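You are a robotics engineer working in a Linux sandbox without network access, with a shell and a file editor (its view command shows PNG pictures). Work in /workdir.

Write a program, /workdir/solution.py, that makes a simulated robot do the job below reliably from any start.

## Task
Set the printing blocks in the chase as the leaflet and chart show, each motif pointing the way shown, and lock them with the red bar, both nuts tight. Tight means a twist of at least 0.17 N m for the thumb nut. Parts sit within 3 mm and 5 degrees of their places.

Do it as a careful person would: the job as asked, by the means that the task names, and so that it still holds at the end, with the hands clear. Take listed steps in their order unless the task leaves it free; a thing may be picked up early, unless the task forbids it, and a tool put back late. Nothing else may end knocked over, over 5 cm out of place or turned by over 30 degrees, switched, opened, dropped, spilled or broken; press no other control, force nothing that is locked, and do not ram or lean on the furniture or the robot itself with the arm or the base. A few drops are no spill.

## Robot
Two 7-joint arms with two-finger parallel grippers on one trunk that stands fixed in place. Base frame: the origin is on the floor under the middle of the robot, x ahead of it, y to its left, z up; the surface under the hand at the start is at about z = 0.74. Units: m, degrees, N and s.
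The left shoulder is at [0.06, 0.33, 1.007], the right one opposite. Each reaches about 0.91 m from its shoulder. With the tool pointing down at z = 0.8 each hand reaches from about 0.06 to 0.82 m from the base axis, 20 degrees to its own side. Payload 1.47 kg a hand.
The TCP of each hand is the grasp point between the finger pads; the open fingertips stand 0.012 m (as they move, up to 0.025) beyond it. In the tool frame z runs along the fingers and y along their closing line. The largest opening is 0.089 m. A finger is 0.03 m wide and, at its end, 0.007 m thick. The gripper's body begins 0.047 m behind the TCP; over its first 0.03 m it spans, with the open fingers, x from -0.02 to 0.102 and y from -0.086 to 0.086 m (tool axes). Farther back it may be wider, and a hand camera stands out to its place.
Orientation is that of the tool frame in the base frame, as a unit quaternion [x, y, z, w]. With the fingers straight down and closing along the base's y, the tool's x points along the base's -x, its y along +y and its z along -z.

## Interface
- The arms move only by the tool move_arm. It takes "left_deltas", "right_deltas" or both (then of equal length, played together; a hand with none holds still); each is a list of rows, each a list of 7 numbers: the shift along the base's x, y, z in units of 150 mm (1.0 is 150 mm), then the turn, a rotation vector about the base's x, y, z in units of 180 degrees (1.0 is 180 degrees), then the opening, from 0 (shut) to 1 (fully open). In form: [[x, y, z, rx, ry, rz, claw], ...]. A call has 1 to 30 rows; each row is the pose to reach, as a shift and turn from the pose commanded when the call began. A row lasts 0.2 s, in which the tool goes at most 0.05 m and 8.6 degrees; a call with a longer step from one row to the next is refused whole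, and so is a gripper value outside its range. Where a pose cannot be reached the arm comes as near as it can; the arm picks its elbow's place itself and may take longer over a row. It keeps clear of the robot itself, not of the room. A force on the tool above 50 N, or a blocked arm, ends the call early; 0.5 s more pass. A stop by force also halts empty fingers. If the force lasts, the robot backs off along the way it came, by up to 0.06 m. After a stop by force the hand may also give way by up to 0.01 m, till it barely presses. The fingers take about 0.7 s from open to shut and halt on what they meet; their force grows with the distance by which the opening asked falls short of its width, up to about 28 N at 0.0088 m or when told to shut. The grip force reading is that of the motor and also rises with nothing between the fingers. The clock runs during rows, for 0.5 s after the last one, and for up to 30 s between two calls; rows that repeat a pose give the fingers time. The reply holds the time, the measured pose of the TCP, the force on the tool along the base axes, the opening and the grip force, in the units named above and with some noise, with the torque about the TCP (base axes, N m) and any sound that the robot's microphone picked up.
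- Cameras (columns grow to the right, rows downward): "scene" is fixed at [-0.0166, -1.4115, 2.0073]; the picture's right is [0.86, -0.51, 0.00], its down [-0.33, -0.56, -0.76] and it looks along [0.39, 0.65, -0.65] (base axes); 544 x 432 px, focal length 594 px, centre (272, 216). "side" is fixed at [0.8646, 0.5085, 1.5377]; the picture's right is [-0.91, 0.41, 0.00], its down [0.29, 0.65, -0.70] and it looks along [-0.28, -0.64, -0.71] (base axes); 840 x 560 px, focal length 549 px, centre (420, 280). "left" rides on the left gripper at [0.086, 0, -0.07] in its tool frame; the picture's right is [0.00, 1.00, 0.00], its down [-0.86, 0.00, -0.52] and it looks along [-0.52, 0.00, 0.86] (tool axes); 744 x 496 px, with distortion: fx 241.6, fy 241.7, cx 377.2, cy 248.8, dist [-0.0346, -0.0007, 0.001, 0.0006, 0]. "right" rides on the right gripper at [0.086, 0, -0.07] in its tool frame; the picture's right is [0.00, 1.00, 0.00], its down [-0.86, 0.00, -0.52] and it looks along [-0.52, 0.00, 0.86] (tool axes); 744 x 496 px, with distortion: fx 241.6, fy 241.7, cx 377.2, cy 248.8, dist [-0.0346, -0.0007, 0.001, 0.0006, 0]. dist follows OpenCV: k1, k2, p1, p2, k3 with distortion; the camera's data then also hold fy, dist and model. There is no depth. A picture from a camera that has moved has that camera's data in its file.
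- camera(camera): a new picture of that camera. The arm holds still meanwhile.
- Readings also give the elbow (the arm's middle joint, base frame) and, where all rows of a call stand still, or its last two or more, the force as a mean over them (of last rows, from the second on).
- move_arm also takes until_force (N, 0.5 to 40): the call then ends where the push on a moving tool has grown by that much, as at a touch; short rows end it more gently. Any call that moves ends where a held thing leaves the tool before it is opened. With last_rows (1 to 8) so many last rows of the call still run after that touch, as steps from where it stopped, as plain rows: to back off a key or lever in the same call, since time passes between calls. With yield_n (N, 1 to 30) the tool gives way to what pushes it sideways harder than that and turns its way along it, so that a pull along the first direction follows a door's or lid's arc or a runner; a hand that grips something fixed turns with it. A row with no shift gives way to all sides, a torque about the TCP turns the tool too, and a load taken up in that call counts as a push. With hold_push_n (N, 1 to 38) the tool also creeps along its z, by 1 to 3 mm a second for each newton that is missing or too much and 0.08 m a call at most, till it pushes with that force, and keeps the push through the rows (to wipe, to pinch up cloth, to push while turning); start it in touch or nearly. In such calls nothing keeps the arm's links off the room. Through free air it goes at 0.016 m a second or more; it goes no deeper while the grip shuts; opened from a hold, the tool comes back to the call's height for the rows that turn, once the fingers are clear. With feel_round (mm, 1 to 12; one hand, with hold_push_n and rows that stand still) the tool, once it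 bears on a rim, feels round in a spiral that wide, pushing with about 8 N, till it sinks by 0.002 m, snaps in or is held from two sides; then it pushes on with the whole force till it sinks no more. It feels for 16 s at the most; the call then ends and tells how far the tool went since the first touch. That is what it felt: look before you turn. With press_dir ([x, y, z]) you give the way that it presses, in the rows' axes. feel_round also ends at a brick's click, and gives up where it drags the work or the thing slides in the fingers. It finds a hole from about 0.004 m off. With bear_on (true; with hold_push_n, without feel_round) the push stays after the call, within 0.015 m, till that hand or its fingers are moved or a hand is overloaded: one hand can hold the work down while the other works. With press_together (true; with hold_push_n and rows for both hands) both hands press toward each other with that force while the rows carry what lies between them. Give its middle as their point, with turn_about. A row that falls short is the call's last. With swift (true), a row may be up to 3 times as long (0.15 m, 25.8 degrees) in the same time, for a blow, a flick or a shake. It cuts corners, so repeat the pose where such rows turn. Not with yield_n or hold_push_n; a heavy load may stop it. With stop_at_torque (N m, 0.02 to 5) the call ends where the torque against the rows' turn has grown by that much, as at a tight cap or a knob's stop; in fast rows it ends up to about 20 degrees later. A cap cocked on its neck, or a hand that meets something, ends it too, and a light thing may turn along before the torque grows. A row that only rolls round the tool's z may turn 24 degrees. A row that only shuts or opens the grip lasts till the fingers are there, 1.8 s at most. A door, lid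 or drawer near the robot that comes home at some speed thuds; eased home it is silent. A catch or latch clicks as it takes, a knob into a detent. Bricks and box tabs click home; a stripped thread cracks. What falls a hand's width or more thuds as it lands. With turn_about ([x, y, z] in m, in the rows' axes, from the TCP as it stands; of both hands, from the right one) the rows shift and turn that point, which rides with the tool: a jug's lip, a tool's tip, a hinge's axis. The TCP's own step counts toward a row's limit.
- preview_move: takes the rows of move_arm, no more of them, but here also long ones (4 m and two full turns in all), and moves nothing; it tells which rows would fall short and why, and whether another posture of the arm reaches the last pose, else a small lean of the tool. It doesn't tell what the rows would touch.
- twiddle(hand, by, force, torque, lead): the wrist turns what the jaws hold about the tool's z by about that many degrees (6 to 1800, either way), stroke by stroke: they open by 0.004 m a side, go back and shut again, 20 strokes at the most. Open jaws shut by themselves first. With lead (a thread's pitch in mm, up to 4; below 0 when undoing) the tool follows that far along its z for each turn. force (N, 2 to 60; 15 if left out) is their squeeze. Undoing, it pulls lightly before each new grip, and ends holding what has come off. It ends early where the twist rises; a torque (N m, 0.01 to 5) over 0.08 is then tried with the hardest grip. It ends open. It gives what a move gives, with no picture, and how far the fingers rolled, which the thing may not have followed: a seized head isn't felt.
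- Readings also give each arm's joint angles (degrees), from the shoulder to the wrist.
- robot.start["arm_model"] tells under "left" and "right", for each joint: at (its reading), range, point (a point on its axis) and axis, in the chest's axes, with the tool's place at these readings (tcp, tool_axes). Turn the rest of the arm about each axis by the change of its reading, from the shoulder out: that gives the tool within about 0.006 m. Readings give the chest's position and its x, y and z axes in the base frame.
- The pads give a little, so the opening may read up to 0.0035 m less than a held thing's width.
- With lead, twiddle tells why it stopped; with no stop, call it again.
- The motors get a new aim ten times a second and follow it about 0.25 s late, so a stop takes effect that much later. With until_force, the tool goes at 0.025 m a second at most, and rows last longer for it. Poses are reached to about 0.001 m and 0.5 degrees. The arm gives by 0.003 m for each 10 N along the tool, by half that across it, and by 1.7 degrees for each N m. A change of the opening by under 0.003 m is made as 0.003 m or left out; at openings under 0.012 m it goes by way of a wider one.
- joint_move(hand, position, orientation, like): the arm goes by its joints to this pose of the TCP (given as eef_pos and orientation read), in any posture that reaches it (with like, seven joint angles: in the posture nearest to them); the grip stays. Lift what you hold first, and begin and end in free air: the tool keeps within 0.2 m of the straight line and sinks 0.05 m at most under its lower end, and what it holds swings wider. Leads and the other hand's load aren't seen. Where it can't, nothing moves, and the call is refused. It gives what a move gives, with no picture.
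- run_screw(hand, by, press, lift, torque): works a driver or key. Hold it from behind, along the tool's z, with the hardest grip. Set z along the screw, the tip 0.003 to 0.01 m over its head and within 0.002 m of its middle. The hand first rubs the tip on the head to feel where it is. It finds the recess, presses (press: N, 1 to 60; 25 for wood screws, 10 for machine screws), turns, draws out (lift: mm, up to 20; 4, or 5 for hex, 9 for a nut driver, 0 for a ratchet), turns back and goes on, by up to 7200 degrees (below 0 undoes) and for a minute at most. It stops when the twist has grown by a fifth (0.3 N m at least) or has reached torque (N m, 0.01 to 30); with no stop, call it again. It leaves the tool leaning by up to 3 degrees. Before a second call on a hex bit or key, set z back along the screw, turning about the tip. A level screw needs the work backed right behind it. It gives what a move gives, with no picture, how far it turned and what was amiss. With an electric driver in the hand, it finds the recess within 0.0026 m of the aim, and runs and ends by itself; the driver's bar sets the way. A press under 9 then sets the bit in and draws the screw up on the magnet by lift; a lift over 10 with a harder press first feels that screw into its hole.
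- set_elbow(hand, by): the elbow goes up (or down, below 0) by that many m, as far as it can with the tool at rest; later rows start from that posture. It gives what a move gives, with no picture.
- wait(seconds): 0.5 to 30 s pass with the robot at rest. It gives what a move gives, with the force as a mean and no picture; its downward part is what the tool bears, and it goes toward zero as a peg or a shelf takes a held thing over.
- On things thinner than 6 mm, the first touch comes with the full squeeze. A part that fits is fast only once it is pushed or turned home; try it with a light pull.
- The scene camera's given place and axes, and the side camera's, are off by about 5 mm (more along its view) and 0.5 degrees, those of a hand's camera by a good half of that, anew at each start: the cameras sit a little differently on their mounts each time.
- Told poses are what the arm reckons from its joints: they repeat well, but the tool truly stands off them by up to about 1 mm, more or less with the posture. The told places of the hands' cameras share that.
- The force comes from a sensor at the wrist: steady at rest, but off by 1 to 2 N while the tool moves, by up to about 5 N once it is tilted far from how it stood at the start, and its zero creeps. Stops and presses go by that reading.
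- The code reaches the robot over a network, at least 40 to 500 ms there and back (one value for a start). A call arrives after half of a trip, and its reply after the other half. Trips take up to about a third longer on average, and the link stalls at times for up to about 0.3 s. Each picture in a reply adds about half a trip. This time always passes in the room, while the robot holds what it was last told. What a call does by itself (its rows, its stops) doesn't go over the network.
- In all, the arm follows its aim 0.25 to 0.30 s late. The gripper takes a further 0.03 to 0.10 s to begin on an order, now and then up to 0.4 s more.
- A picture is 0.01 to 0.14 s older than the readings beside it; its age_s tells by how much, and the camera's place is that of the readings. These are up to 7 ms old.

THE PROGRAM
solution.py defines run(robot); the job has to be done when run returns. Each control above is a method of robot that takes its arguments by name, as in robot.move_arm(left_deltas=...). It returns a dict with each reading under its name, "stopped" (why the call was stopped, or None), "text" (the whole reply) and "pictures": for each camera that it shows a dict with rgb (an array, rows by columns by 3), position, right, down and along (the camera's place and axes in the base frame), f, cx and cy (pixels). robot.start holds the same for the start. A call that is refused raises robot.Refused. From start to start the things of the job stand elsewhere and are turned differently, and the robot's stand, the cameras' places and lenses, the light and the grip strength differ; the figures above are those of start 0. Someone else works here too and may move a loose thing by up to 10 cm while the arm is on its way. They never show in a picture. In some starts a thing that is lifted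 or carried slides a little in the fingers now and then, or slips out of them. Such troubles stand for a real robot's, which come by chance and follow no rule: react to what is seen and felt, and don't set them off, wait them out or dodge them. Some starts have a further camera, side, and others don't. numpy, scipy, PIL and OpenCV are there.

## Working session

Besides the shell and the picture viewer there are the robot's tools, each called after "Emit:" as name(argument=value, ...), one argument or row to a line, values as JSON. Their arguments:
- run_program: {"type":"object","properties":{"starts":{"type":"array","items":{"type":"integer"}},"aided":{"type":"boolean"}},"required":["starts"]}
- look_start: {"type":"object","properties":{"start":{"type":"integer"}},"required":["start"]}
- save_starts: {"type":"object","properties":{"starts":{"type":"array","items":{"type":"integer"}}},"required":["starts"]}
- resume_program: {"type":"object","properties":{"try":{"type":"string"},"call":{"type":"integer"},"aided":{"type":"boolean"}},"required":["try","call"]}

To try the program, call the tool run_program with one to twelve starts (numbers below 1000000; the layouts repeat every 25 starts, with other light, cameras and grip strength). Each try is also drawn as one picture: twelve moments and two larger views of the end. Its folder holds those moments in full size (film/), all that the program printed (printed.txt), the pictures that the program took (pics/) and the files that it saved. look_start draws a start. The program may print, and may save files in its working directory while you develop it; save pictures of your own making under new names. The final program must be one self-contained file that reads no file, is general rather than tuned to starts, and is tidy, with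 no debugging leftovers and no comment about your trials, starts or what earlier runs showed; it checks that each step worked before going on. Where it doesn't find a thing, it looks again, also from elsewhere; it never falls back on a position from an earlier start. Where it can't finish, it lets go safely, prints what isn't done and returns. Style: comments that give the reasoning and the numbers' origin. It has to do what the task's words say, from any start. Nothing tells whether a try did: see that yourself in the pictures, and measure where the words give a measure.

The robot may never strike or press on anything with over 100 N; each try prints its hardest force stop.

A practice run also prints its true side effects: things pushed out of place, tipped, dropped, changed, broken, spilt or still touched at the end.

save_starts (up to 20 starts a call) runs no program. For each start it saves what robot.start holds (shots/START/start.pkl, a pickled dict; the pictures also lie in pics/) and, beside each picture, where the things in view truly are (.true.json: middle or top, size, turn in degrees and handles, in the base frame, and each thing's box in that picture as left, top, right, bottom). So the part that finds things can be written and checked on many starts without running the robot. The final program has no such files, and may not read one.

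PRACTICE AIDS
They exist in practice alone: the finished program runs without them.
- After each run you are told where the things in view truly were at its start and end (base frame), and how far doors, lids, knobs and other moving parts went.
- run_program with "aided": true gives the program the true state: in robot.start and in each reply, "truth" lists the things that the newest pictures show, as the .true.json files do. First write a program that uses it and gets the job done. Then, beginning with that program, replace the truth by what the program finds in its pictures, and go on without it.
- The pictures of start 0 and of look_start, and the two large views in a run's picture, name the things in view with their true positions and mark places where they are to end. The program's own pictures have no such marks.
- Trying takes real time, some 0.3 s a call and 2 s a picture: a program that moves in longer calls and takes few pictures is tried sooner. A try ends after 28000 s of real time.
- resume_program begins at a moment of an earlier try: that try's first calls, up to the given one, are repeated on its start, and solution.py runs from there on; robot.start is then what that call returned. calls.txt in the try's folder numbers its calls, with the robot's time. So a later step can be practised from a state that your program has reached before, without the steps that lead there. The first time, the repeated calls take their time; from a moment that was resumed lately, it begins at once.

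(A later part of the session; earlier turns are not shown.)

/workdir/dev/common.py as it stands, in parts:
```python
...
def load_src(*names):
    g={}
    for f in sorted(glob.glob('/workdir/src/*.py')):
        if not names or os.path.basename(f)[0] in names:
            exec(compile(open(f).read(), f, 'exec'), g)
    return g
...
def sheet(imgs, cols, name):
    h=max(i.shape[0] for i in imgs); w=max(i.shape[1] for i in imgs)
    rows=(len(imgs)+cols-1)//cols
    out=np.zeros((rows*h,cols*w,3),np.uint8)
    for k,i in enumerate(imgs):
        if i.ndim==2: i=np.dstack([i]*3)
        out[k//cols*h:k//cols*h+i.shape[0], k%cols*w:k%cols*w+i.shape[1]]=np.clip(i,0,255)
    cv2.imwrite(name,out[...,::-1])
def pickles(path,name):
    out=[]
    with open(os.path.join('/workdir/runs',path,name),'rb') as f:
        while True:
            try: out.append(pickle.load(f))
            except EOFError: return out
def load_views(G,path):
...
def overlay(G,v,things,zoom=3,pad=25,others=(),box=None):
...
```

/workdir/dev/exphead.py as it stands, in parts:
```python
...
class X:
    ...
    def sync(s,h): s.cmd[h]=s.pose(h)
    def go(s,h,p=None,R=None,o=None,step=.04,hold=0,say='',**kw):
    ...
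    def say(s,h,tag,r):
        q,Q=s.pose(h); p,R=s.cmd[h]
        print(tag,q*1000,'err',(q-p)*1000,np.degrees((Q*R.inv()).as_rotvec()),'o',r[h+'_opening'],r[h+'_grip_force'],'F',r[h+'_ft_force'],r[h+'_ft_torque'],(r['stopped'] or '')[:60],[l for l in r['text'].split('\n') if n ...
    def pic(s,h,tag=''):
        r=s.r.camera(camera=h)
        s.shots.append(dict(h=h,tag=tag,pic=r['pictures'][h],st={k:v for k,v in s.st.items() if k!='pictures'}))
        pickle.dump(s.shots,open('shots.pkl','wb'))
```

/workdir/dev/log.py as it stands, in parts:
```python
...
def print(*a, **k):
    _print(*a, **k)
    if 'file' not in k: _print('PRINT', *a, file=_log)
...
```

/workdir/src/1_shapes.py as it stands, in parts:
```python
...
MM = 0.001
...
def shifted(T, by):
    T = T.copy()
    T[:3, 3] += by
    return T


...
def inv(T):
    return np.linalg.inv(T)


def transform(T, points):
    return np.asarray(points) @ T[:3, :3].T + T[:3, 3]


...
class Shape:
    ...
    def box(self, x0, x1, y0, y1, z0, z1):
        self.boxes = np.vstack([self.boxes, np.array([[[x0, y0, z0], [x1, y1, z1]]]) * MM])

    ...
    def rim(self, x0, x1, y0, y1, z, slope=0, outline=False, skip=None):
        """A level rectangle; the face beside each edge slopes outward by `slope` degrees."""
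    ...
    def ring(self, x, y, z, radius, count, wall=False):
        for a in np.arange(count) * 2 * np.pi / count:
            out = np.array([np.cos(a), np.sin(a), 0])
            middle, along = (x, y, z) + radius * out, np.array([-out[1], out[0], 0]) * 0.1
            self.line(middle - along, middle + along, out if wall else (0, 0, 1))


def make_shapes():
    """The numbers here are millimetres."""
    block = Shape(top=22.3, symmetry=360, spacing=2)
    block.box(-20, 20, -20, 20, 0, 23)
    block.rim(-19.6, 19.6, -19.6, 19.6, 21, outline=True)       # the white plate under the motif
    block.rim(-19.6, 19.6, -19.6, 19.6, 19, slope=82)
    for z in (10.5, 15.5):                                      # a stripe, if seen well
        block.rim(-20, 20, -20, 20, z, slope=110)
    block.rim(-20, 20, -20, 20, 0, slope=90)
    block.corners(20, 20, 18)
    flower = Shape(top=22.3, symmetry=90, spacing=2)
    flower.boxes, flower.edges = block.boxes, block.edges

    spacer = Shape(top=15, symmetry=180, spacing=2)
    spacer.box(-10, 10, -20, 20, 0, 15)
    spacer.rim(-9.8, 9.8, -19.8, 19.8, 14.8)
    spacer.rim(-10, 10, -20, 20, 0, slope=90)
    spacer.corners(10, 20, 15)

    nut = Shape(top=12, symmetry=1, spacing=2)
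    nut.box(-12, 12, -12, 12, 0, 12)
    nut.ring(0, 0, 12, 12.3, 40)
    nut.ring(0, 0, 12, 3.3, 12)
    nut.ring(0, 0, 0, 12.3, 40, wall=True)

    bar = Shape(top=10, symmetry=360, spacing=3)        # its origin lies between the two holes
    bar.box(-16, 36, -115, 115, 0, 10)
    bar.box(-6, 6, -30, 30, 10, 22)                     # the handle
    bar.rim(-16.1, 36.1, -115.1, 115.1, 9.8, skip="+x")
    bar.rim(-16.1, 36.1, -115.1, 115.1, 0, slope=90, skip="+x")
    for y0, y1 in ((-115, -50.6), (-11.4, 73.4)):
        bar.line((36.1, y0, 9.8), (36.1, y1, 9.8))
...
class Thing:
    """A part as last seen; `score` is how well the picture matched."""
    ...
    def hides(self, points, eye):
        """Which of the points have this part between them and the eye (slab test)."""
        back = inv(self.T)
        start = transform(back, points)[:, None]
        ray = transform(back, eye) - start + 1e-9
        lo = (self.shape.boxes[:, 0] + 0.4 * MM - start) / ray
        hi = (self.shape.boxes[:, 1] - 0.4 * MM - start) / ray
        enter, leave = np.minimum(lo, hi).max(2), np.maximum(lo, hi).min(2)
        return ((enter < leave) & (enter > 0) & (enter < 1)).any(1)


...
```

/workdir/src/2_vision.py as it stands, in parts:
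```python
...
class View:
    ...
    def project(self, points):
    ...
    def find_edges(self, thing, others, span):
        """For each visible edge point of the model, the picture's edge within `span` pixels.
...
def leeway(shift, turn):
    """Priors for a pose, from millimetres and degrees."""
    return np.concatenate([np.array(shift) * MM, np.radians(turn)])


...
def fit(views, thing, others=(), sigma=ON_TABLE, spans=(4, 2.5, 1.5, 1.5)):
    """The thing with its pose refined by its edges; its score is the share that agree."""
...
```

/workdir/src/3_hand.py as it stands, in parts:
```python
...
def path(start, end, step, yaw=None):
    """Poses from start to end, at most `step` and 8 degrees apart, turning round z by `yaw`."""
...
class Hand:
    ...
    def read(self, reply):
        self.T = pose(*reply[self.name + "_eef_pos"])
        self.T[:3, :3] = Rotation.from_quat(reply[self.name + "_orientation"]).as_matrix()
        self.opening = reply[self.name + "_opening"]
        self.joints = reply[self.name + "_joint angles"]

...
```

View /tmp/a.png

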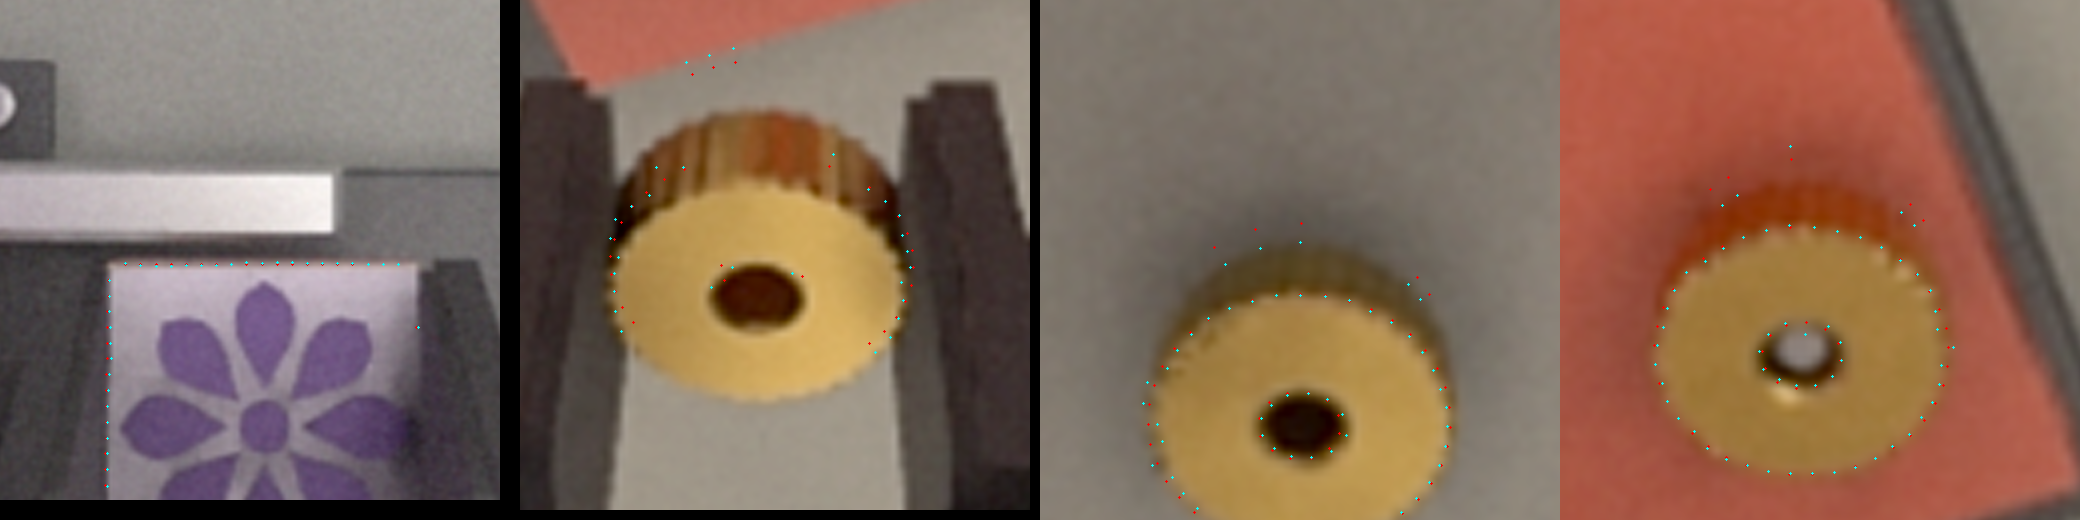

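```bash
cd /workdir && cat > dev/t16.py <<'E'
import sys,time,itertools; sys.path.insert(0,'dev')
from common import *
from collections import defaultdict
G=load_src('1','2'); globals().update({k:G[k] for k in 'pose Thing fit leeway inv MM shifted transform'.split()})
res=defaultdict(list); zs=defaultdict(list)
for run in sys.argv[1:]:
    vs=load_views(G,run); F=pickles(run,'fits.pkl')
    for f in F:
        if len(f['shots'])!=1 or f['kind']=='chase' or f['T0'][2,3]>0.745 or f['score']<0.7: continue
        v=vs[f['shots'][0]]; T=f['T'].copy(); T[2,3]=0.74
        t=fit([v],Thing(f['kind'],T),(),leeway((5,5,0),(0,0,5)))
        kind='block' if f['kind'] in G['MOTIFS'] else f['kind']
        zs[kind].append(round(fit([v],t,(),leeway((5,5,5),(0,0,5))).T[2,3]*1000-740,1))
        p,uv,n,_=v.find_edges(t,(),4 if kind=='nut' else 2)
        m=v.project(transform(t.T,p)); r=((uv-m)*n).sum(1)
        if kind=='nut': out=p*(1,1,0)/np.hypot(p[:,0],p[:,1])[:,None]
        else:
            h=abs(t.shape.boxes[0,1,:2]); k=(abs(p[:,:2])/h).argmax(1); out=np.zeros_like(p); out[np.arange(len(p)),k]=np.sign(p[np.arange(len(p)),k])
        dr=((v.project(transform(t.T,p+out*MM))-m)*n).sum(1); dz=((v.project(transform(t.T,p+(0,0,MM)))-m)*n).sum(1)
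        for i in range(len(p)):
            key=(kind,round(p[i,2]*1000,1),round(np.hypot(*p[i,:2])*1000,1) if kind=='nut' else '')
            res[key].append((r[i],dr[i],dz[i]))
for k,a in sorted(res.items()):
    a=np.array(a)
    if len(a)<15: continue
    w=np.ones(len(a))
    for _ in range(10):
        x=np.linalg.lstsq(a[:,1:]*w[:,None],a[:,0]*w,rcond=None)[0]; w=1/np.sqrt(1+((a[:,0]-a[:,1:]@x)/0.4)**2)
    print(k,len(a),'out %.2f z %.2f'%tuple(x),'| only out %.2f'%np.median(a[:,0]/a[:,1]),'only z %.2f'%np.median(a[:,0]/a[:,2]))
for k,z in zs.items(): print(k,np.round(np.mean(z),2),np.round(np.std(z),2),[float(x) for x in z[:30]])
E
python dev/t16.py 010_start25 010_start26 010_start27 010_start28; grep calibrate runs/010*/log.txt
```

```text
('bar', np.float64(9.8), '') 216 out -0.10 z -0.17 | only out -0.12 only z -0.21
('block', np.float64(0.0), '') 462 out 0.05 z -0.13 | only out 0.11 only z -0.27
('block', np.float64(1.8), '') 52 out 0.05 z -7560.03 | only out 0.15 only z -11810.12
('block', np.float64(3.6), '') 52 out 0.05 z -7643.60 | only out 0.14 only z -11228.51
('block', np.float64(5.4), '') 51 out 0.07 z -3088.86 | only out 0.07 only z -6874.17
('block', np.float64(7.2), '') 48 out 0.02 z -522.87 | only out 0.05 only z -2731.24
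('block', np.float64(9.0), '') 52 out 0.02 z -926.76 | only out 0.04 only z -2093.97
('block', np.float64(10.8), '') 54 out 0.01 z -12486.19 | only out 0.23 only z -14347.79
('block', np.float64(12.6), '') 54 out 0.04 z -19455.91 | only out 0.48 only z -23705.73
('block', np.float64(14.4), '') 54 out 0.05 z -22179.09 | only out 0.54 only z -28110.23
('block', np.float64(16.2), '') 50 out 0.00 z -20645.86 | only out 0.45 only z -22202.73
('block', np.float64(19.0), '') 532 out 0.06 z 0.78 | only out -0.29 only z 0.59
('block', np.float64(21.0), '') 621 out 0.07 z -0.43 | only out -0.07 only z -0.23
('nut', np.float64(12.0), np.float64(3.3)) 24 out 0.10 z -0.04 | only out 0.10 only z -0.13
('nut', np.float64(12.0), np.float64(12.3)) 80 out -0.41 z -0.20 | only out -0.41 only z -0.43
('spacer', np.float64(0.0), '') 52 out -0.89 z -0.83 | only out -0.53 only z 1.20
('spacer', np.float64(1.9), '') 16 out 0.05 z 54483.35 | only out -0.10 only z 44821.10
('spacer', np.float64(3.8), '') 16 out 0.03 z 30036.59 | only out -0.04 only z 19154.63
('spacer', np.float64(14.8), '') 504 out -0.16 z -0.11 | only out -0.17 only z -1.79
spacer -1.49 0.2 [-1.4, -1.3, -1.2, -1.4, -1.3, -1.6, -1.7, -1.7, -1.8]
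block 0.38 0.67 [-0.5, 1.8, 0.7, 0.1, 1.4, 1.0, 0.1, -0.1, -0.1, 1.0, -0.2, 1.2, 0.4, -0.4, -0.6, -0.2, -0.4, 0.2, 0.3, 0.4, 0.4, 0.8, 0.7, 0.3, 2.0, 0.1, 0.7, -0.5]
bar -0.3 0.0 [-0.3]
nut -5.0 1.3 [-3.7, -6.3]
runs/010_start25/log.txt:   calibrate [-1.4 -2.4 -5.1] 1.00
runs/010_start25/log.txt:   calibrate [1.3 0.6 2.3] 1.00
runs/010_start26/log.txt:   calibrate [-1.   0.7  2.6] 1.00
runs/010_start26/log.txt:   calibrate [2.1 0.5 6.8] 1.00
runs/010_start27/log.txt:   calibrate [ 0.9 -0.9 -2.6] 1.00
runs/010_start27/log.txt:   calibrate [ 0.7 -1.1 -4.3] 1.00
runs/010_start28/log.txt:   calibrate [1.8 1.1 0.4] 1.00
runs/010_start28/log.txt:   calibrate [-2.7  0.4  0.1] 1.00
```

```bash
cd /workdir && cat > dev/t15.py <<'E'
import sys; sys.path.insert(0,'dev')
from common import *
G=load_src('1','2'); globals().update({k:G[k] for k in 'pose Thing fit leeway inv MM shifted transform'.split()})
run,n='010_start25',49
vs=load_views(G,run); f=[f for f in pickles(run,'fits.pkl') if f['shots']==[n] and f['kind']!='chase'][0]; v=vs[n]; v.clear[:]=1
ims=[]
for dz in (0,-6.7):
    t=Thing(f['kind'],shifted(f['T0'],(0,0,dz*MM)))
    print(np.round(v.project(transform(t.T,np.array([(x,y,21) for x in(-19.6,19.6) for y in (-19.6,19.6)])*MM)),1), np.round(transform(inv(t.T),v.eye)*1000,1))
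    t=fit([v],t,(),leeway((2,.5,2),(.5,2,.5)))
    print(t.score, v.find_edges(t,(),1.5)[3], np.round((t.T-f['T0'])[:3,3]*1000,1))
    ims.append(overlay(G,v,[t],zoom=5,box=(315,260,440,380)))
sheet(ims,4,'/tmp/a.png')
E
python dev/t15.py
```

```text
[[419.5 360.3]
 [340.6 360.2]
 [418.5 280.9]
 [341.6 280.8]] [ 23.6   1.5 145.1]
0.9285714285714286 45 [-0.2 -0.  -0.6]
[[417.3 355.7]
 [342.5 355.6]
 [416.3 280.5]
 [343.4 280.4]] [ 23.6   1.5 151.8]
1.0 50 [ 0.4  0.3 -5.7]
```

View /tmp/a.png

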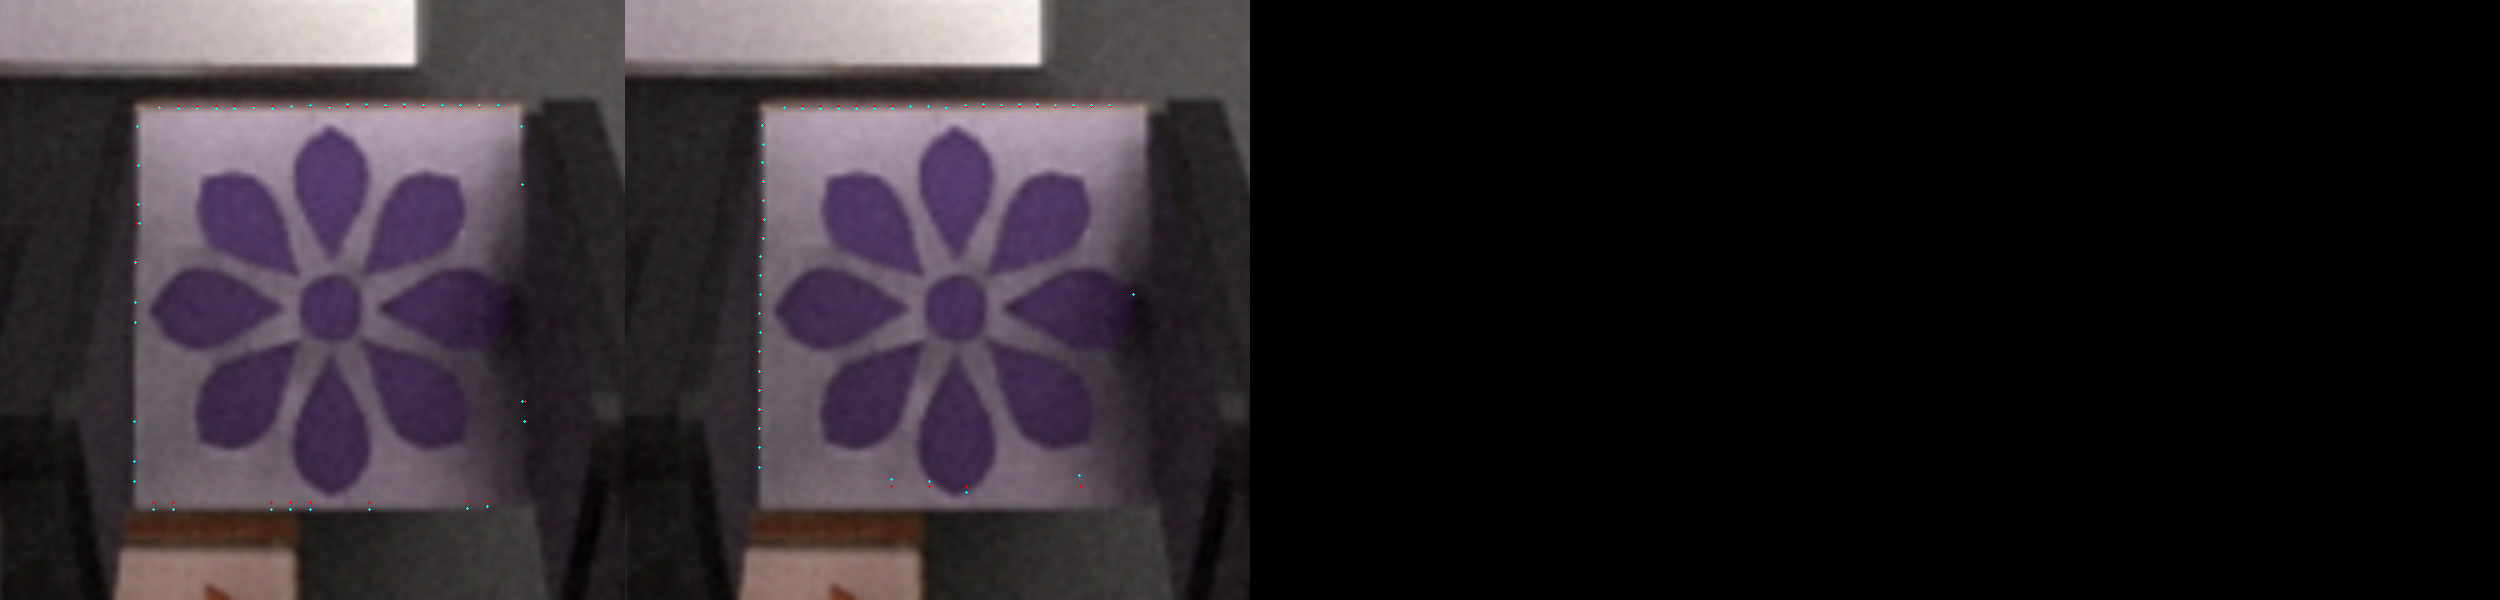

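```bash
cd /workdir && sed -i 's/+ 0.4 \* MM - start/+ 0.3 * MM - start/; s/- 0.4 \* MM - start/- 0.3 * MM - start/' src/1_shapes.py && python - <<'E'
s=open('/workdir/src/1_shapes.py').read()
s=s.replace("block.rim(-19.6, 19.6, -19.6, 19.6, 19, slope=82)","block.rim(-19.6, 19.6, -19.6, 19.6, 19.4, slope=82)")
s=s.replace('''    nut.ring(0, 0, 12, 12.3, 40)
''','''    nut.ring(0, 0, 12, 11.9, 40)
''')
s=s.replace("nut.ring(0, 0, 0, 12.3, 40, wall=True)","nut.ring(0, 0, 3, 12, 40, wall=True)")
s=s.replace("nut.box(-12, 12, -12, 12, 0, 12)","nut.box(-12, 12, -12, 12, 0, 12)")
s=s.replace("spacer.rim(-9.8, 9.8, -19.8, 19.8, 14.8)","spacer.rim(-9.65, 9.65, -19.65, 19.65, 14.8)")
s=s.replace("spacer.rim(-10, 10, -20, 20, 0, slope=90)","spacer.rim(-9.8, 9.8, -19.8, 19.8, 0.4, slope=90)")
open('/workdir/src/1_shapes.py','w').write(s)
E
python dev/t16.py 010_start25 010_start26 010_start27 010_start28 | grep -v "z -\?[0-9][0-9][0-9]"; python dev/t14.py 010_start25 010_start26 010_start27 010_start28
```

```text
('bar', np.float64(9.8), '') 216 out -0.10 z -0.17 | only out -0.12 only z -0.21
('block', np.float64(0.0), '') 468 out 0.01 z -0.02 | only out 0.02 only z -0.04
('block', np.float64(19.4), '') 532 out 0.07 z 0.83 | only out -0.31 only z 0.60
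('block', np.float64(21.0), '') 1596 out 0.04 z -0.32 | only out -0.05 only z -0.16
('nut', np.float64(3.0), np.float64(12.0)) 30 out 0.01 z 0.15 | only out -0.03 only z 0.07
('nut', np.float64(12.0), np.float64(3.3)) 24 out 0.23 z 0.18 | only out 0.23 only z 0.09
('nut', np.float64(12.0), np.float64(11.9)) 80 out -0.13 z -0.03 | only out -0.11 only z -0.12
('spacer', np.float64(0.4), '') 44 out -0.83 z -1.60 | only out -0.12 only z 0.29
('spacer', np.float64(14.8), '') 504 out -0.02 z -0.02 | only out -0.02 only z -0.23
spacer -0.21 0.22 [-0.1, 0.0, 0.1, -0.1, -0.1, -0.4, -0.5, -0.2, -0.6]
block -0.24 0.4 [-0.6, -0.4, -0.9, 0.0, -0.0, -0.0, -0.3, -0.2, -0.1, 0.7, -0.4, -0.3, -0.7, -0.3, -0.3, -0.2, -0.1, 0.3, 0.3, -0.0, -0.6, -0.3, 0.5, -0.4, 0.1, -1.1, -0.8, -0.6]
bar -0.3 0.0 [-0.3]
nut -0.95 0.15 [-0.8, -1.1]
25 9 spac 0.94 a-0.8 z0.3 c0.3 p-4.2 | zero 0.94 a-0.8 z0.3 c0.3 p-4.2 | 2nd 0.94 a0.2 z-2.7 c0.3 p-2.1 0.2s
25 13 spac 0.99 a0.5 z0.3 c-0.4 p-1.8 | zero 0.99 a0.5 z0.3 c-0.4 p-1.8 | 2nd 0.82 a2.9 z-2.4 c-0.4 p-3.6 0.2s
25 15 spac 1.00 a1.0 z-1.5 c0.2 p-0.9 | zero 1.00 a1.0 z-1.5 c0.2 p-0.9 | 2nd 0.99 a2.8 z-3.2 c0.2 p-2.0 0.2s
25 19 flow 0.98 a-0.0 z0.3 c0.2 p0.3 | zero 0.97 a-0.2 z0.4 c0.2 p0.4 | 2nd 0.59 a-4.5 z0.2 c0.1 p2.4 0.2s
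25 22 leaf 0.89 a0.8 z0.5 c0.0 p1.0 | zero 0.86 a0.6 z0.6 c0.0 p1.2 | 2nd 0.79 a4.5 z-5.8 c1.2 p2.9 0.2s
25 25 tuli 0.95 a0.4 z0.5 c-0.1 p0.3 | zero 0.93 a0.2 z0.7 c-0.1 p0.5 | 2nd 0.56 a-3.2 z0.1 c-0.1 p1.3 0.2s
25 28 tuli 0.96 a1.3 z-0.1 c-0.1 p0.0 | zero 0.94 a0.9 z0.3 c-0.1 p0.3 | 2nd 0.56 a-5.0 z-0.4 c-0.1 p-0.5 0.2s
25 31 flow 0.97 a0.3 z-0.5 c0.0 p0.4 | zero 0.96 a0.1 z-0.3 c0.0 p0.5 | 2nd 0.58 a4.3 z-0.7 c-0.1 p-0.0 0.2s
25 34 leaf 0.95 a-0.0 z0.3 c0.1 p0.2 | zero 0.95 a-0.0 z0.3 c0.1 p0.2 | 2nd 0.56 a-4.0 z-0.4 c0.1 p2.3 0.2s
25 37 flow 0.97 a0.5 z-0.2 c0.1 p-0.4 | zero 0.97 a0.5 z-0.2 c0.1 p-0.4 | 2nd 0.59 a4.4 z-10.1 c0.2 p4.1 0.2s
25 40 leaf 0.97 a0.4 z-0.0 c-0.2 p-0.2 | zero 0.97 a0.4 z-0.0 c-0.2 p-0.2 | 2nd 0.63 a4.5 z0.3 c-0.2 p-1.6 0.2s
25 43 tuli 0.99 a0.3 z1.0 c-0.2 p0.6 | zero 0.99 a0.3 z1.0 c-0.2 p0.6 | 2nd 0.74 a4.5 z-6.1 c1.2 p2.9 0.2s
25 46 tuli 0.98 a0.7 z0.2 c0.1 p0.2 | zero 0.96 a0.5 z0.4 c0.1 p0.4 | 2nd 0.56 a-2.7 z-0.1 c-0.0 p0.8 0.2s
25 49 flow 0.89 a0.9 z-0.0 c0.2 p-1.8 | zero 0.87 a0.8 z0.4 c0.3 p-1.9 | 2nd 0.75 a5.0 z-13.2 c-1.3 p0.6 0.2s
26 9 spac 0.96 a0.4 z-0.3 c0.2 p1.1 | zero 0.89 a0.0 z-0.2 c0.2 p-0.6 | 2nd 0.73 a7.4 z-10.8 c-0.8 p1.2 0.2s
26 31 spac 0.87 a-0.9 z0.6 c-0.1 p0.8 | zero 0.87 a-0.9 z0.6 c-0.1 p0.8 | 2nd 0.65 a2.0 z-2.3 c0.2 p-2.8 0.2s
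27 9 spac 0.96 a-0.5 z0.5 c-0.3 p1.0 | zero 0.96 a-0.5 z0.5 c-0.3 p1.0 | 2nd 0.82 a2.1 z-2.0 c-0.4 p-2.6 0.2s
27 13 spac 0.90 a0.2 z-0.5 c0.2 p-1.9 | zero 0.87 a-0.9 z0.7 c0.2 p0.7 | 2nd 0.76 a2.8 z-2.8 c0.4 p-3.5 0.2s
27 17 flow 0.99 a0.0 z0.4 c-0.4 p0.0 | zero 0.99 a0.0 z0.4 c-0.4 p0.0 | 2nd 0.75 a5.5 z-8.5 c1.3 p2.4 0.2s
27 20 leaf 0.83 a-1.2 z0.5 c-0.0 p1.7 | zero 0.83 a-1.2 z0.5 c-0.0 p1.7 | 2nd 0.52 a7.2 z-0.1 c-0.1 p1.9 0.2s
27 24 tuli 0.97 a0.9 z-10.4 c-0.7 p-1.3 | zero 0.42 a0.9 z0.2 c-0.5 p-2.7 | 2nd 0.79 a-2.0 z-5.2 c0.2 p-2.4 0.2s
27 67 tuli 0.92 a0.3 z0.8 c-0.5 p0.2 | zero 0.86 a0.1 z1.0 c-0.5 p0.4 | 2nd 0.68 a5.0 z-6.3 c0.9 p1.4 0.2s
27 89 tuli 0.92 a0.2 z1.2 c-0.1 p-0.0 | zero 0.92 a0.2 z1.2 c-0.1 p-0.0 | 2nd 0.67 a-4.5 z0.8 c-0.2 p3.0 0.2s
27 111 tuli 0.88 a0.0 z0.7 c-0.4 p1.0 | zero 0.87 a-0.2 z1.0 c-0.4 p1.1 | 2nd 0.69 a4.0 z-6.1 c1.0 p3.2 0.2s
28 9 spac 1.00 a0.5 z0.0 c-0.2 p-1.8 | zero 1.00 a0.5 z0.0 c-0.2 p-1.8 | 2nd 0.89 a2.6 z-1.9 c-0.3 p-3.1 0.2s
28 13 spac 0.90 a-0.1 z0.1 c0.1 p0.6 | zero 0.87 a-0.1 z0.1 c0.1 p-0.9 | 2nd 0.77 a1.7 z-1.6 c0.3 p-1.9 0.2s
28 17 flow 1.00 a0.2 z-0.2 c-0.3 p0.1 | zero 1.00 a0.2 z-0.2 c-0.3 p0.1 | 2nd 0.77 a4.0 z-7.1 c0.9 p2.3 0.2s
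28 20 leaf 0.99 a0.5 z-0.4 c-0.3 p-0.4 | zero 0.99 a0.5 z-0.4 c-0.3 p-0.4 | 2nd 0.77 a5.1 z-8.5 c1.2 p1.9 0.2s
28 23 tuli 0.94 a1.2 z-3.6 c-0.7 p0.3 | zero 0.94 a1.2 z-3.6 c-0.7 p0.3 | 2nd 0.66 a5.3 z-10.6 c0.6 p1.9 0.2s
28 26 tuli 0.90 a0.5 z1.6 c-0.1 p-0.4 | zero 0.90 a0.5 z1.6 c-0.1 p-0.4 | 2nd 0.66 a4.3 z-4.7 c1.1 p1.3 0.2s
28 29 flow 0.99 a0.7 z0.1 c-0.1 p-0.1 | zero 0.96 a0.5 z0.3 c-0.1 p0.1 | 2nd 0.60 a7.0 z-10.7 c-0.1 p3.1 0.2s
28 32 leaf 0.97 a-0.3 z0.8 c-0.1 p0.3 | zero 0.97 a-0.3 z0.8 c-0.1 p0.3 | 2nd 0.55 a6.4 z-11.4 c-0.1 p4.6 0.2s
28 35 flow 0.99 a1.0 z-0.9 c0.2 p0.5 | zero 0.98 a0.5 z-0.4 c0.1 p1.0 | 2nd 0.75 a5.2 z-8.3 c-1.1 p3.0 0.2s
28 38 leaf 0.98 a-0.5 z-0.3 c-0.5 p-0.2 | zero 0.98 a-0.5 z-0.3 c-0.5 p-0.2 | 2nd 0.78 a3.3 z-9.5 c0.9 p2.5 0.2s
28 41 tuli 0.96 a0.1 z-0.6 c-0.3 p0.5 | zero 0.96 a0.1 z-0.6 c-0.3 p0.5 | 2nd 0.62 a6.7 z-15.7 c0.4 p3.8 0.2s
28 45 tuli 0.87 a1.5 z0.1 c0.1 p0.9 | zero 0.81 a1.6 z0.3 c0.1 p-1.7 | 2nd 0.62 a6.5 z-12.3 c-0.0 p3.8 0.2s
28 49 flow 0.99 a3.2 z-1.1 c-0.1 p0.7 | zero 0.59 a2.8 z-1.0 c-0.1 p-4.3 | 2nd 0.56 a-3.4 z-1.4 c-0.1 p0.3 0.2s
28 52 leaf 0.95 a0.6 z-0.1 c-0.1 p1.0 | zero 0.95 a0.6 z-0.1 c-0.1 p1.0 | 2nd 0.54 a-2.7 z-0.7 c-0.1 p1.7 0.2s
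28 55 bar 0.87 a-0.0 z-0.0 c-0.1 p0.0 | zero 0.87 a-0.0 z-0.0 c-0.1 p0.0 | 2nd 0.53 a-0.3 z-3.3 c0.7 p-0.7 0.2s
28 58 nut 0.91 a0.9 z2.2 c-0.3 p0.3 | zero 0.91 a0.9 z2.2 c-0.3 p0.3 | 2nd 0.87 a3.2 z0.0 c-0.3 p-1.4 0.2s
28 62 nut 0.91 a0.3 z0.5 c0.4 p1.1 | zero 0.91 a0.3 z0.5 c0.4 p1.1 | 2nd 0.87 a2.6 z-1.6 c0.4 p-0.6 0.2s
```

```bash
cd /workdir && sed -i 's/19.6, 19.4, slope=82/19.6, 19.7, slope=82/' src/1_shapes.py && cat dev/exphead.py; sed -n '310,316p' runs/010_start28/calls.txt | cut -c1-150; cp solution.py backup/solution_010.py
```

```text
import numpy as np, pickle
from scipy.spatial.transform import Rotation as Rot
np.set_printoptions(precision=2,suppress=True,linewidth=200)
DOWN=Rot.from_quat([0,1,0,0])
def ori(yaw,tilt=0): return Rot.from_euler('z',yaw,degrees=True)*Rot.from_euler('y',-tilt,degrees=True)*DOWN
class X:
    def __init__(s,robot):
        s.r=robot; s.st=dict(robot.start); s.shots=[]; s.cmd={}; s.o={}
        for h in('left','right'): s.sync(h); s.o[h]=s.st[h+'_opening']/.0888
    def pose(s,h): return np.array(s.st[h+'_eef_pos']),Rot.from_quat(s.st[h+'_orientation'])
    def sync(s,h): s.cmd[h]=s.pose(h)
    def go(s,h,p=None,R=None,o=None,step=.04,hold=0,say='',**kw):
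        p0,R0=s.cmd[h]; p=p0 if p is None else np.array(p); R=R0 if R is None else R
        if o is not None: s.o[h]=o
        d=p-p0; rv=(R*R0.inv()).as_rotvec()
        n=int(max(np.linalg.norm(d)/step,np.degrees(np.linalg.norm(rv))/8))+1
        rows=[list(d*k/n/0.15)+list(rv*k/n/np.pi)+[min(1,s.o[h])] for k in range(1,n+1)]; rows+=rows[-1:]*hold
        r=s.r.move_arm(**{h+'_deltas':rows},**kw); s.st.update(r); s.cmd[h]=(p,R)
        if say or r['stopped']: s.say(h,say,r)
        if r['stopped'] or 'reach' in r['text']: s.sync(h)
        return r
    def say(s,h,tag,r):
        q,Q=s.pose(h); p,R=s.cmd[h]
        print(tag,q*1000,'err',(q-p)*1000,np.degrees((Q*R.inv()).as_rotvec()),'o',r[h+'_opening'],r[h+'_grip_force'],'F',r[h+'_ft_force'],r[h+'_ft_torque'],(r['stopped'] or '')[:60],[l for l in r['text'].split('\n') if not any(k in l for k in('_eef','_ori','_ft_','_open','_grip','_joint','_elbow','chest','clock','joints allow','_mean','stopped in row'))])
    def pic(s,h,tag=''):
        r=s.r.camera(camera=h)
        s.shots.append(dict(h=h,tag=tag,pic=r['pictures'][h],st={k:v for k,v in s.st.items() if k!='pictures'}))
        pickle.dump(s.shots,open('shots.pkl','wb'))
310 603.1 s move_arm
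311 605.5 s move_arm
312 606.9 s move_arm
313 610.0 s move_arm
314 610.5 s camera
315 612.1 s move_arm
316 615.9 s move_arm
```

```bash
cd /workdir && cat dev/exphead.py > solution.py && cat >> solution.py <<'E'
def run(robot):
    x=X(robot); h='left'; x.o[h]=0
    R=x.cmd[h][1]
    for dx,dy in ((0,0),(1.5,0),(2.5,0),(0,-2.5),(-3,2)):
        p=np.array([.5225+dx/1000,.0848+dy/1000,.806])
        print('--- offset',dx,dy)
        x.go(h,p,R,step=.02,hold=1)
        x.go(h,p-(0,0,.018),R,step=.0025,until_force=5,say='down')
        x.sync(h)
        r=x.r.move_arm(left_deltas=[[0]*7]*3,hold_push_n=6,feel_round=4); x.st.update(r); x.sync(h); x.say(h,'round %.0f'%r['clock'],r)
        x.go(h,x.cmd[h][0]+(0,0,.015),R,step=.005,say='up')
    p=np.array([.5225,.0848,.806]); x.go(h,p,R,hold=1); x.go(h,p-(0,0,.018),R,step=.0025,until_force=5,say='down')
    x.go(h,o=33/88.8)
    p=np.array([.5222,.0850,.7890]); x.go(h,p,R,hold=1,say='regrip')
    for k in range(4):
        r=x.r.twiddle(hand=h,by=1800,lead=0.3,torque=0.22,force=25); x.st.update(r); x.sync(h); x.say(h,'twiddle %.0f'%r['clock'],r)
        if r['stopped']: break
    x.go(h,p,x.cmd[h][1],hold=1,say='again')
    q7=x.st['left_joint angles'][6]; print('q7',q7)
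    x.go(h,p,R,o=33/88.8,hold=1,say='back') if abs(q7)<150 else (x.go(h,p,Rot.from_euler('z',-90,degrees=True)*x.cmd[h][1]),x.go(h,p,R,o=33/88.8,hold=1,say='back'))
    for rep in range(2):
        x.go(h,o=0,hold=2,say='shut')
        for k in range(8):
            x.go(h,None,Rot.from_euler('z',-4,degrees=True)*x.cmd[h][1],hold=2,say='turn')
        x.go(h,o=33/88.8,hold=2,say='open')
    x.go(h,p+(0,0,.05)); x.pic(h)
E
```

```text
(no output)
```

Emit:
resume_program(
  try="010_start28",
  call=313,
)

```text
start 28: the program ran to its end; ended at 893 s after 51 calls; force stops 0; side effects: none; picture: runs/011_start28/film.png
truly, at the start (base frame, m): flower block middle [0.61, 0.232, 0.752], turned -151.0 degrees; leaf block middle [0.705, 0.318, 0.752], turned 21.0 degrees; tulip block middle [0.783, -0.271, 0.752], turned -169.0 degrees; half spacer middle [0.438, 0.115, 0.748], turned -23.0 degrees; tulip block middle [0.709, 0.17, 0.752], turned -82.0 degrees; flower block middle [0.392, -0.105, 0.752], turned 51.0 degrees; leaf block middle [0.791, 0.273, 0.752], turned -93.0 degrees; flower block middle [0.551, -0.448, 0.752], turned -71.0 degrees; leaf block middle [0.47, -0.075, 0.752], turned 95.0 degrees; tulip block middle [0.515, 0.17, 0.752], turned 61.0 degrees; half spacer middle [0.681, -0.174, 0.748], turned -56.0 degrees; tulip block middle [0.783, -0.174, 0.752], turned 12.0 degrees; flower block middle [0.372, -0.189, 0.752], turned 38.0 degrees; leaf block middle [0.571, 0.436, 0.752], turned 65.0 degrees; locking bar middle [0.765, -0.006, 0.751], turned -86.0 degrees; thumb nut middle [0.478, 0.255, 0.746], turned -126.0 degrees
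truly, at the end (base frame, m): flower block middle [0.68, 0.093, 0.76], turned 180.0 degrees; leaf block middle [0.64, 0.093, 0.76], turned -90.0 degrees; tulip block middle [0.6, -0.031, 0.76], turned -90.0 degrees; half spacer middle [0.69, 0.031, 0.756], turned -90.0 degrees; tulip block middle [0.6, 0.093, 0.76], turned -90.0 degrees; flower block middle [0.62, 0.031, 0.76], turned 90.0 degrees; leaf block middle [0.64, -0.031, 0.76], turned -90.0 degrees; flower block middle [0.62, -0.093, 0.76], turned -90.0 degrees; leaf block middle [0.58, -0.093, 0.76], turned 90.0 degrees; tulip block middle [0.66, 0.031, 0.76], turned 90.0 degrees; half spacer middle [0.69, -0.093, 0.756], turned 90.0 degrees; tulip block middle [0.66, -0.093, 0.76], turned 90.0 degrees; flower block middle [0.68, -0.031, 0.76], turned 0.0 degrees; leaf block middle [0.58, 0.031, 0.76], turned 90.0 degrees; locking bar middle [0.542, 0.0, 0.759], turned -90.0 degrees; thumb nut middle [0.522, 0.085, 0.764], turned -131.0 degrees
 [-0.04, -0.01, 0.02]  []
shut [521.9  85.  789.4] err [-0.3  0.   0.4] [-0.21  0.15 -0.  ] o 0.0249 20.9 F [-0.4, -0.5, -0.2] [-0.01, -0.03, 0.05]  []
turn [521.9  84.9 789.3] err [-0.3 -0.1  0.3] [ 0.22 -0.16  0.14] o 0.0249 20.9 F [-0.2, -0.2, -0.3] [-0.09, -0.01, 0.08]  []
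turn [521.9  84.9 789.4] err [-0.3 -0.1  0.4] [ 0.11 -0.15  0.38] o 0.0244 20.8 F [-0.2, 0.4, 0.2] [-0.13, -0.02, 0.11]  []
turn [521.9  85.  789.4] err [-0.3  0.   0.4] [ 0.12 -0.16  0.46] o 0.0249 20.8 F [-0.1, 0.6, 0.2] [-0.1, -0.01, 0.1]  []
turn [521.9  85.  789.4] err [-0.3  0.   0.4] [ 0.13 -0.17  0.04] o 0.0249 20.9 F [-0.2, 0.6, 0.2] [-0.14, 0.03, 0.06]  []
turn [521.9  85.1 789.4] err [-0.3  0.1  0.4] [ 0.14 -0.18  0.05] o 0.0249 20.7 F [-0.1, 0.9, -0.2] [-0.13, -0.02, 0.02]  []
turn [521.9  85.1 789.4] err [-0.3  0.1  0.4] [ 0.15 -0.19  0.24] o 0.0249 20.4 F [0.0, 0.9, -0.1] [-0.15, 0.03, 0.0]  []
turn [521.9  85.2 789.4] err [-0.3  0.2  0.4] [ 0.15 -0.21  0.03] o 0.0249 21.1 F [-0.2, 0.3, -0.2] [-0.03, -0.05, 0.04]  []
turn [521.9  85.3 789.4] err [-0.3  0.3  0.4] [ 0.06 -0.17  0.09] o 0.0244 20.5 F [-0.3, 0.5, -0.1] [-0.03, -0.09, 0.06]  []
open [521.9  85.3 789.4] err [-0.3  0.3  0.4] [ 0.06 -0.17  0.09] o 0.0328 0.1 F [-0.4, 0.6, -0.2] [-0.08, -0.05, 0.01]  []
shut [521.9  85.3 789.4] err [-0.3  0.3  0.4] [ 0.06 -0.17  0.09] o 0.0244 21.7 F [-0.4, 0.7, 0.1] [-0.15, 0.02, -0.06]  []
turn [521.9  85.4 789.4] err [-0.3  0.4  0.4] [ 0.06 -0.19  0.24] o 0.0249 21.0 F [-0.3, 0.7, 0.2] [-0.12, 0.03, 0.11]  []
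turn [521.9  85.4 789.4] err [-0.3  0.4  0.4] [ 0.06 -0.2   0.13] o 0.0249 21.0 F [-0.1, 0.3, -0.1] [-0.05, -0.06, 0.14]  []
turn [522.   85.5 789.4] err [-0.2  0.5  0.4] [ 0.16 -0.28  0.28] o 0.0249 21.1 F [-0.2, 0.7, 0.0] [-0.04, -0.15, 0.06]  []
turn [522.   85.6 789.4] err [-0.2  0.6  0.4] [ 0.23 -0.2   0.05] o 0.0249 20.4 F [1.0, 2.3, -0.1] [-0.07, 0.0, 0.07]  []
turn [522.2  85.2 789.5] err [0.  0.2 0.5] [ 0.04 -0.09  0.27] o 0.0249 21.1 F [0.3, 1.4, 0.0] [-0.01, -0.01, 0.05]  []
turn [522.4  84.8 789.5] err [ 0.2 -0.2  0.5] [ 0.14 -0.17  0.26] o 0.0244 21.0 F [-0.3, 0.6, -0.1] [-0.13, -0.06, 0.13]  []
turn [522.3  85.  789.5] err [0.1 0.  0.5] [ 0.14 -0.19  0.43] o 0.0249 21.1 F [-0.1, 0.8, -0.4] [-0.1, -0.06, 0.17]  []
turn [522.4  84.8 789.6] err [ 0.2 -0.2  0.6] [ 0.13 -0.21  0.36] o 0.0249 20.7 F [-0.4, 0.5, 0.0] [-0.08, -0.06, 0.06]  []
open [522.4  84.8 789.6] err [ 0.2 -0.2  0.6] [ 0.13 -0.21 -0.13] o 0.0333 0.2 F [-0.3, 0.4, -0.1] [-0.07, -0.03, 0.01]  []
```

```bash
cd /workdir && head -28 runs/011_start28/printed.txt | cut -c1-420
```

```text
--- offset 0 0
down [522.1  84.7 791.5] err [-0.4 -0.1  3.5] [0.32 0.52 0.11] o 0.0244 20.8 F [0.1, 0.2, 0.1] [-0.03, 0.04, 0.02] stopped in row 8 (left hand): the force on the tool changed  []
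round 624 [522.5  84.8 789.7] err [0. 0. 0.] [0. 0. 0.] o 0.0244 21.1 F [0.3, 0.2, 0.1] [-0.06, 0.1, 0.01] stopped in row 3 (left hand): it sank and bears again, or is ['the left tool went since the first touch: [0.0006, 0.0, -0.0017]']
up [522.7  84.9 804.1] err [ 0.2  0.1 -0.6] [-0.11  0.02 -0.11] o 0.0244 20.9 F [0.3, 0.2, -0.3] [-0.02, 0.05, 0.0]  []
--- offset 1.5 0
down [524.1  85.  792.9] err [0.1 0.2 4.9] [-0.11  0.02 -0.11] o 0.0244 21.1 F [-0.3, 0.5, 0.1] [-0.04, 0.06, 0.0] stopped in row 7 (left hand): the force on the tool changed  []
round 642 [523.8  84.3 786.4] err [0. 0. 0.] [0. 0. 0.] o 0.0244 20.7 F [0.8, -0.5, 0.9] [-0.06, 0.02, 0.01] stopped in row 3 (left hand): it sank and bears again, or is ['the left tool went since the first touch: [-0.0006, -0.0004, -0.0062]']
up [523.4  84.6 801.1] err [-0.4  0.3 -0.3] [-0.25 -0.07 -0.13] o 0.0244 20.9 F [0.2, 0.2, -0.3] [-0.03, 0.03, 0.0]  []
--- offset 2.5 0
down [524.9  84.6 789.9] err [-0.1 -0.2  1.9] [-0.36 -0.05 -0.25] o 0.0244 20.9 F [-0.1, 0.4, 0.0] [-0.09, 0.02, 0.0] stopped in row 8 (left hand): the force on the tool changed  []
round 655 [524.7  83.9 786.5] err [0. 0. 0.] [0. 0. 0.] o 0.0244 20.9 F [-0.3, 0.1, 0.8] [-0.07, 0.0, 0.02] stopped in row 3 (left hand): it sank and bears again, or is ['the left tool went since the first touch: [-0.0003, -0.0007, -0.0037]']
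up [525.2  83.9 800.9] err [ 0.5  0.  -0.6] [-0.05  0.36 -0.  ] o 0.0244 20.8 F [0.4, 0.2, -0.2] [-0.03, 0.07, 0.0]  []
--- offset 0 -2.5
down [523.8  83.  788.9] err [1.3 0.7 0.9] [-0.09  0.13 -0.  ] o 0.0244 20.4 F [1.5, 1.5, 2.3] [-0.01, 0.0, 0.01]  []
round 668 [524.5  84.  786.1] err [0. 0. 0.] [0. 0. 0.] o 0.0244 20.8 F [1.6, 1.1, 0.8] [-0.05, -0.02, 0.01] stopped in row 3 (left hand): it sank and bears again, or is ['the left tool went since the first touch: [0.0007, 0.0011, -0.0028]']
up [524.2  84.9 800.8] err [-0.3  0.9 -0.3] [-0.06 -0.34  0.  ] o 0.0244 21.2 F [0.0, 0.3, -0.2] [-0.04, 0.01, 0.01]  []
--- offset -3 2
down [519.9  86.7 790. ] err [ 0.4 -0.1  2. ] [-0.06 -0.34  0.  ] o 0.0244 20.6 F [0.3, 0.1, 0.0] [-0.02, 0.04, 0.0] stopped in row 8 (left hand): the force on the tool changed  []
round 686 [523.8  84.4 785.2] err [0. 0. 0.] [0. 0. 0.] o 0.0244 21.0 F [0.9, 0.1, 1.2] [-0.06, 0.0, 0.01] stopped in row 3 (left hand): it sank and bears again, or is ['the left tool went since the first touch: [0.0035, -0.0024, -0.0048]']
up [523.5  84.4 800.1] err [-0.3  0.  -0.1] [ 0.19 -0.27  0.  ] o 0.0244 20.9 F [0.2, 0.2, -0.1] [-0.03, 0.04, 0.0]  []
down [522.7  84.8 788.2] err [0.2 0.  0.2] [ 0.19 -0.27  0.  ] o 0.0244 21.0 F [0.5, 0.3, 0.0] [-0.07, 0.03, 0.01]  []
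regrip [522.7  84.8 789.5] err [ 0.5 -0.2  0.5] [-0.36 -0.05 -0.  ] o 0.0333 0.1 F [0.1, 0.3, 0.0] [-0.04, 0.02, 0.02]  []
twiddle 759 [522.6  85.  787. ] err [0. 0. 0.] [0. 0. 0.] o 0.0375 0.1 F [0.0, 0.6, 0.1] [-0.1, 0.0, 0.01]  ['fingers rolled: 1100.0', 'strokes: 7']
twiddle 820 [522.9  84.7 784.2] err [0. 0. 0.] [0. 0. 0.] o 0.0375 0.1 F [-0.2, 0.5, 0.3] [-0.07, -0.02, 0.01]  ['fingers rolled: 900.0', 'strokes: 6']
twiddle 854 [522.5  84.8 783.7] err [0. 0. 0.] [0. 0. 0.] o 0.0375 0.1 F [-0.2, 0.2, -0.1] [-0.03, -0.03, 0.0] the twist at the wrist rose to the torque asked for ['fingers rolled: 183.0', 'strokes: 4', 'stopped: the twist at the wrist rose to the torque asked for']
again [522.1  84.9 789.2] err [-0.1 -0.1  0.2] [0. 0. 0.] o 0.0325 0.1 F [-0.1, 0.3, -0.1] [-0.05, -0.02, 0.0]  []
q7 -34.7
back [522.   85.4 789.4] err [-0.2  0.4  0.4] [-0.21  0.15  0.11] o 0.0325 0.0 F [-0.1, 0.3, -0.2] [-0.04, -0.01, 0.02]  []
```

```bash
cd /workdir && cat dev/exphead.py > solution.py && cat >> solution.py <<'E'
def run(robot):
    x=X(robot); h='left'; x.o[h]=33/88.8
    R=x.cmd[h][1]; p=np.array([.5222,.0850,.7865])
    def nut():
        r=robot.camera(camera=h); return [(t['centre'],t.get('turn',t.get('yaw',t))) for t in r['truth'] if 'nut' in t['name']] if isinstance(r['truth'],list) else r['truth']
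    def tw(**k):
        x.go(h,p,x.cmd[h][1],hold=1)
        r=x.r.twiddle(hand=h,**k); x.st.update(r); x.sync(h); x.o[h]=r[h+'_opening']/.0888
        print(k,'%.0fs'%r['clock'],r[h+'_eef_pos'][2],r['fingers rolled'],r['strokes'],r['stopped'],nut()); return r
    print(nut())
    for k in range(4):
        if tw(by=1800,lead=0.3,torque=0.06)['stopped']: break
    for t in (.08,.1,.12,.15,.17,.2,.22,.25,.25,.3,.4):
        tw(by=180,lead=0.1,torque=t)
    tw(by=180,lead=0.1,torque=.3,force=60)
E
```

```text
(no output)
```

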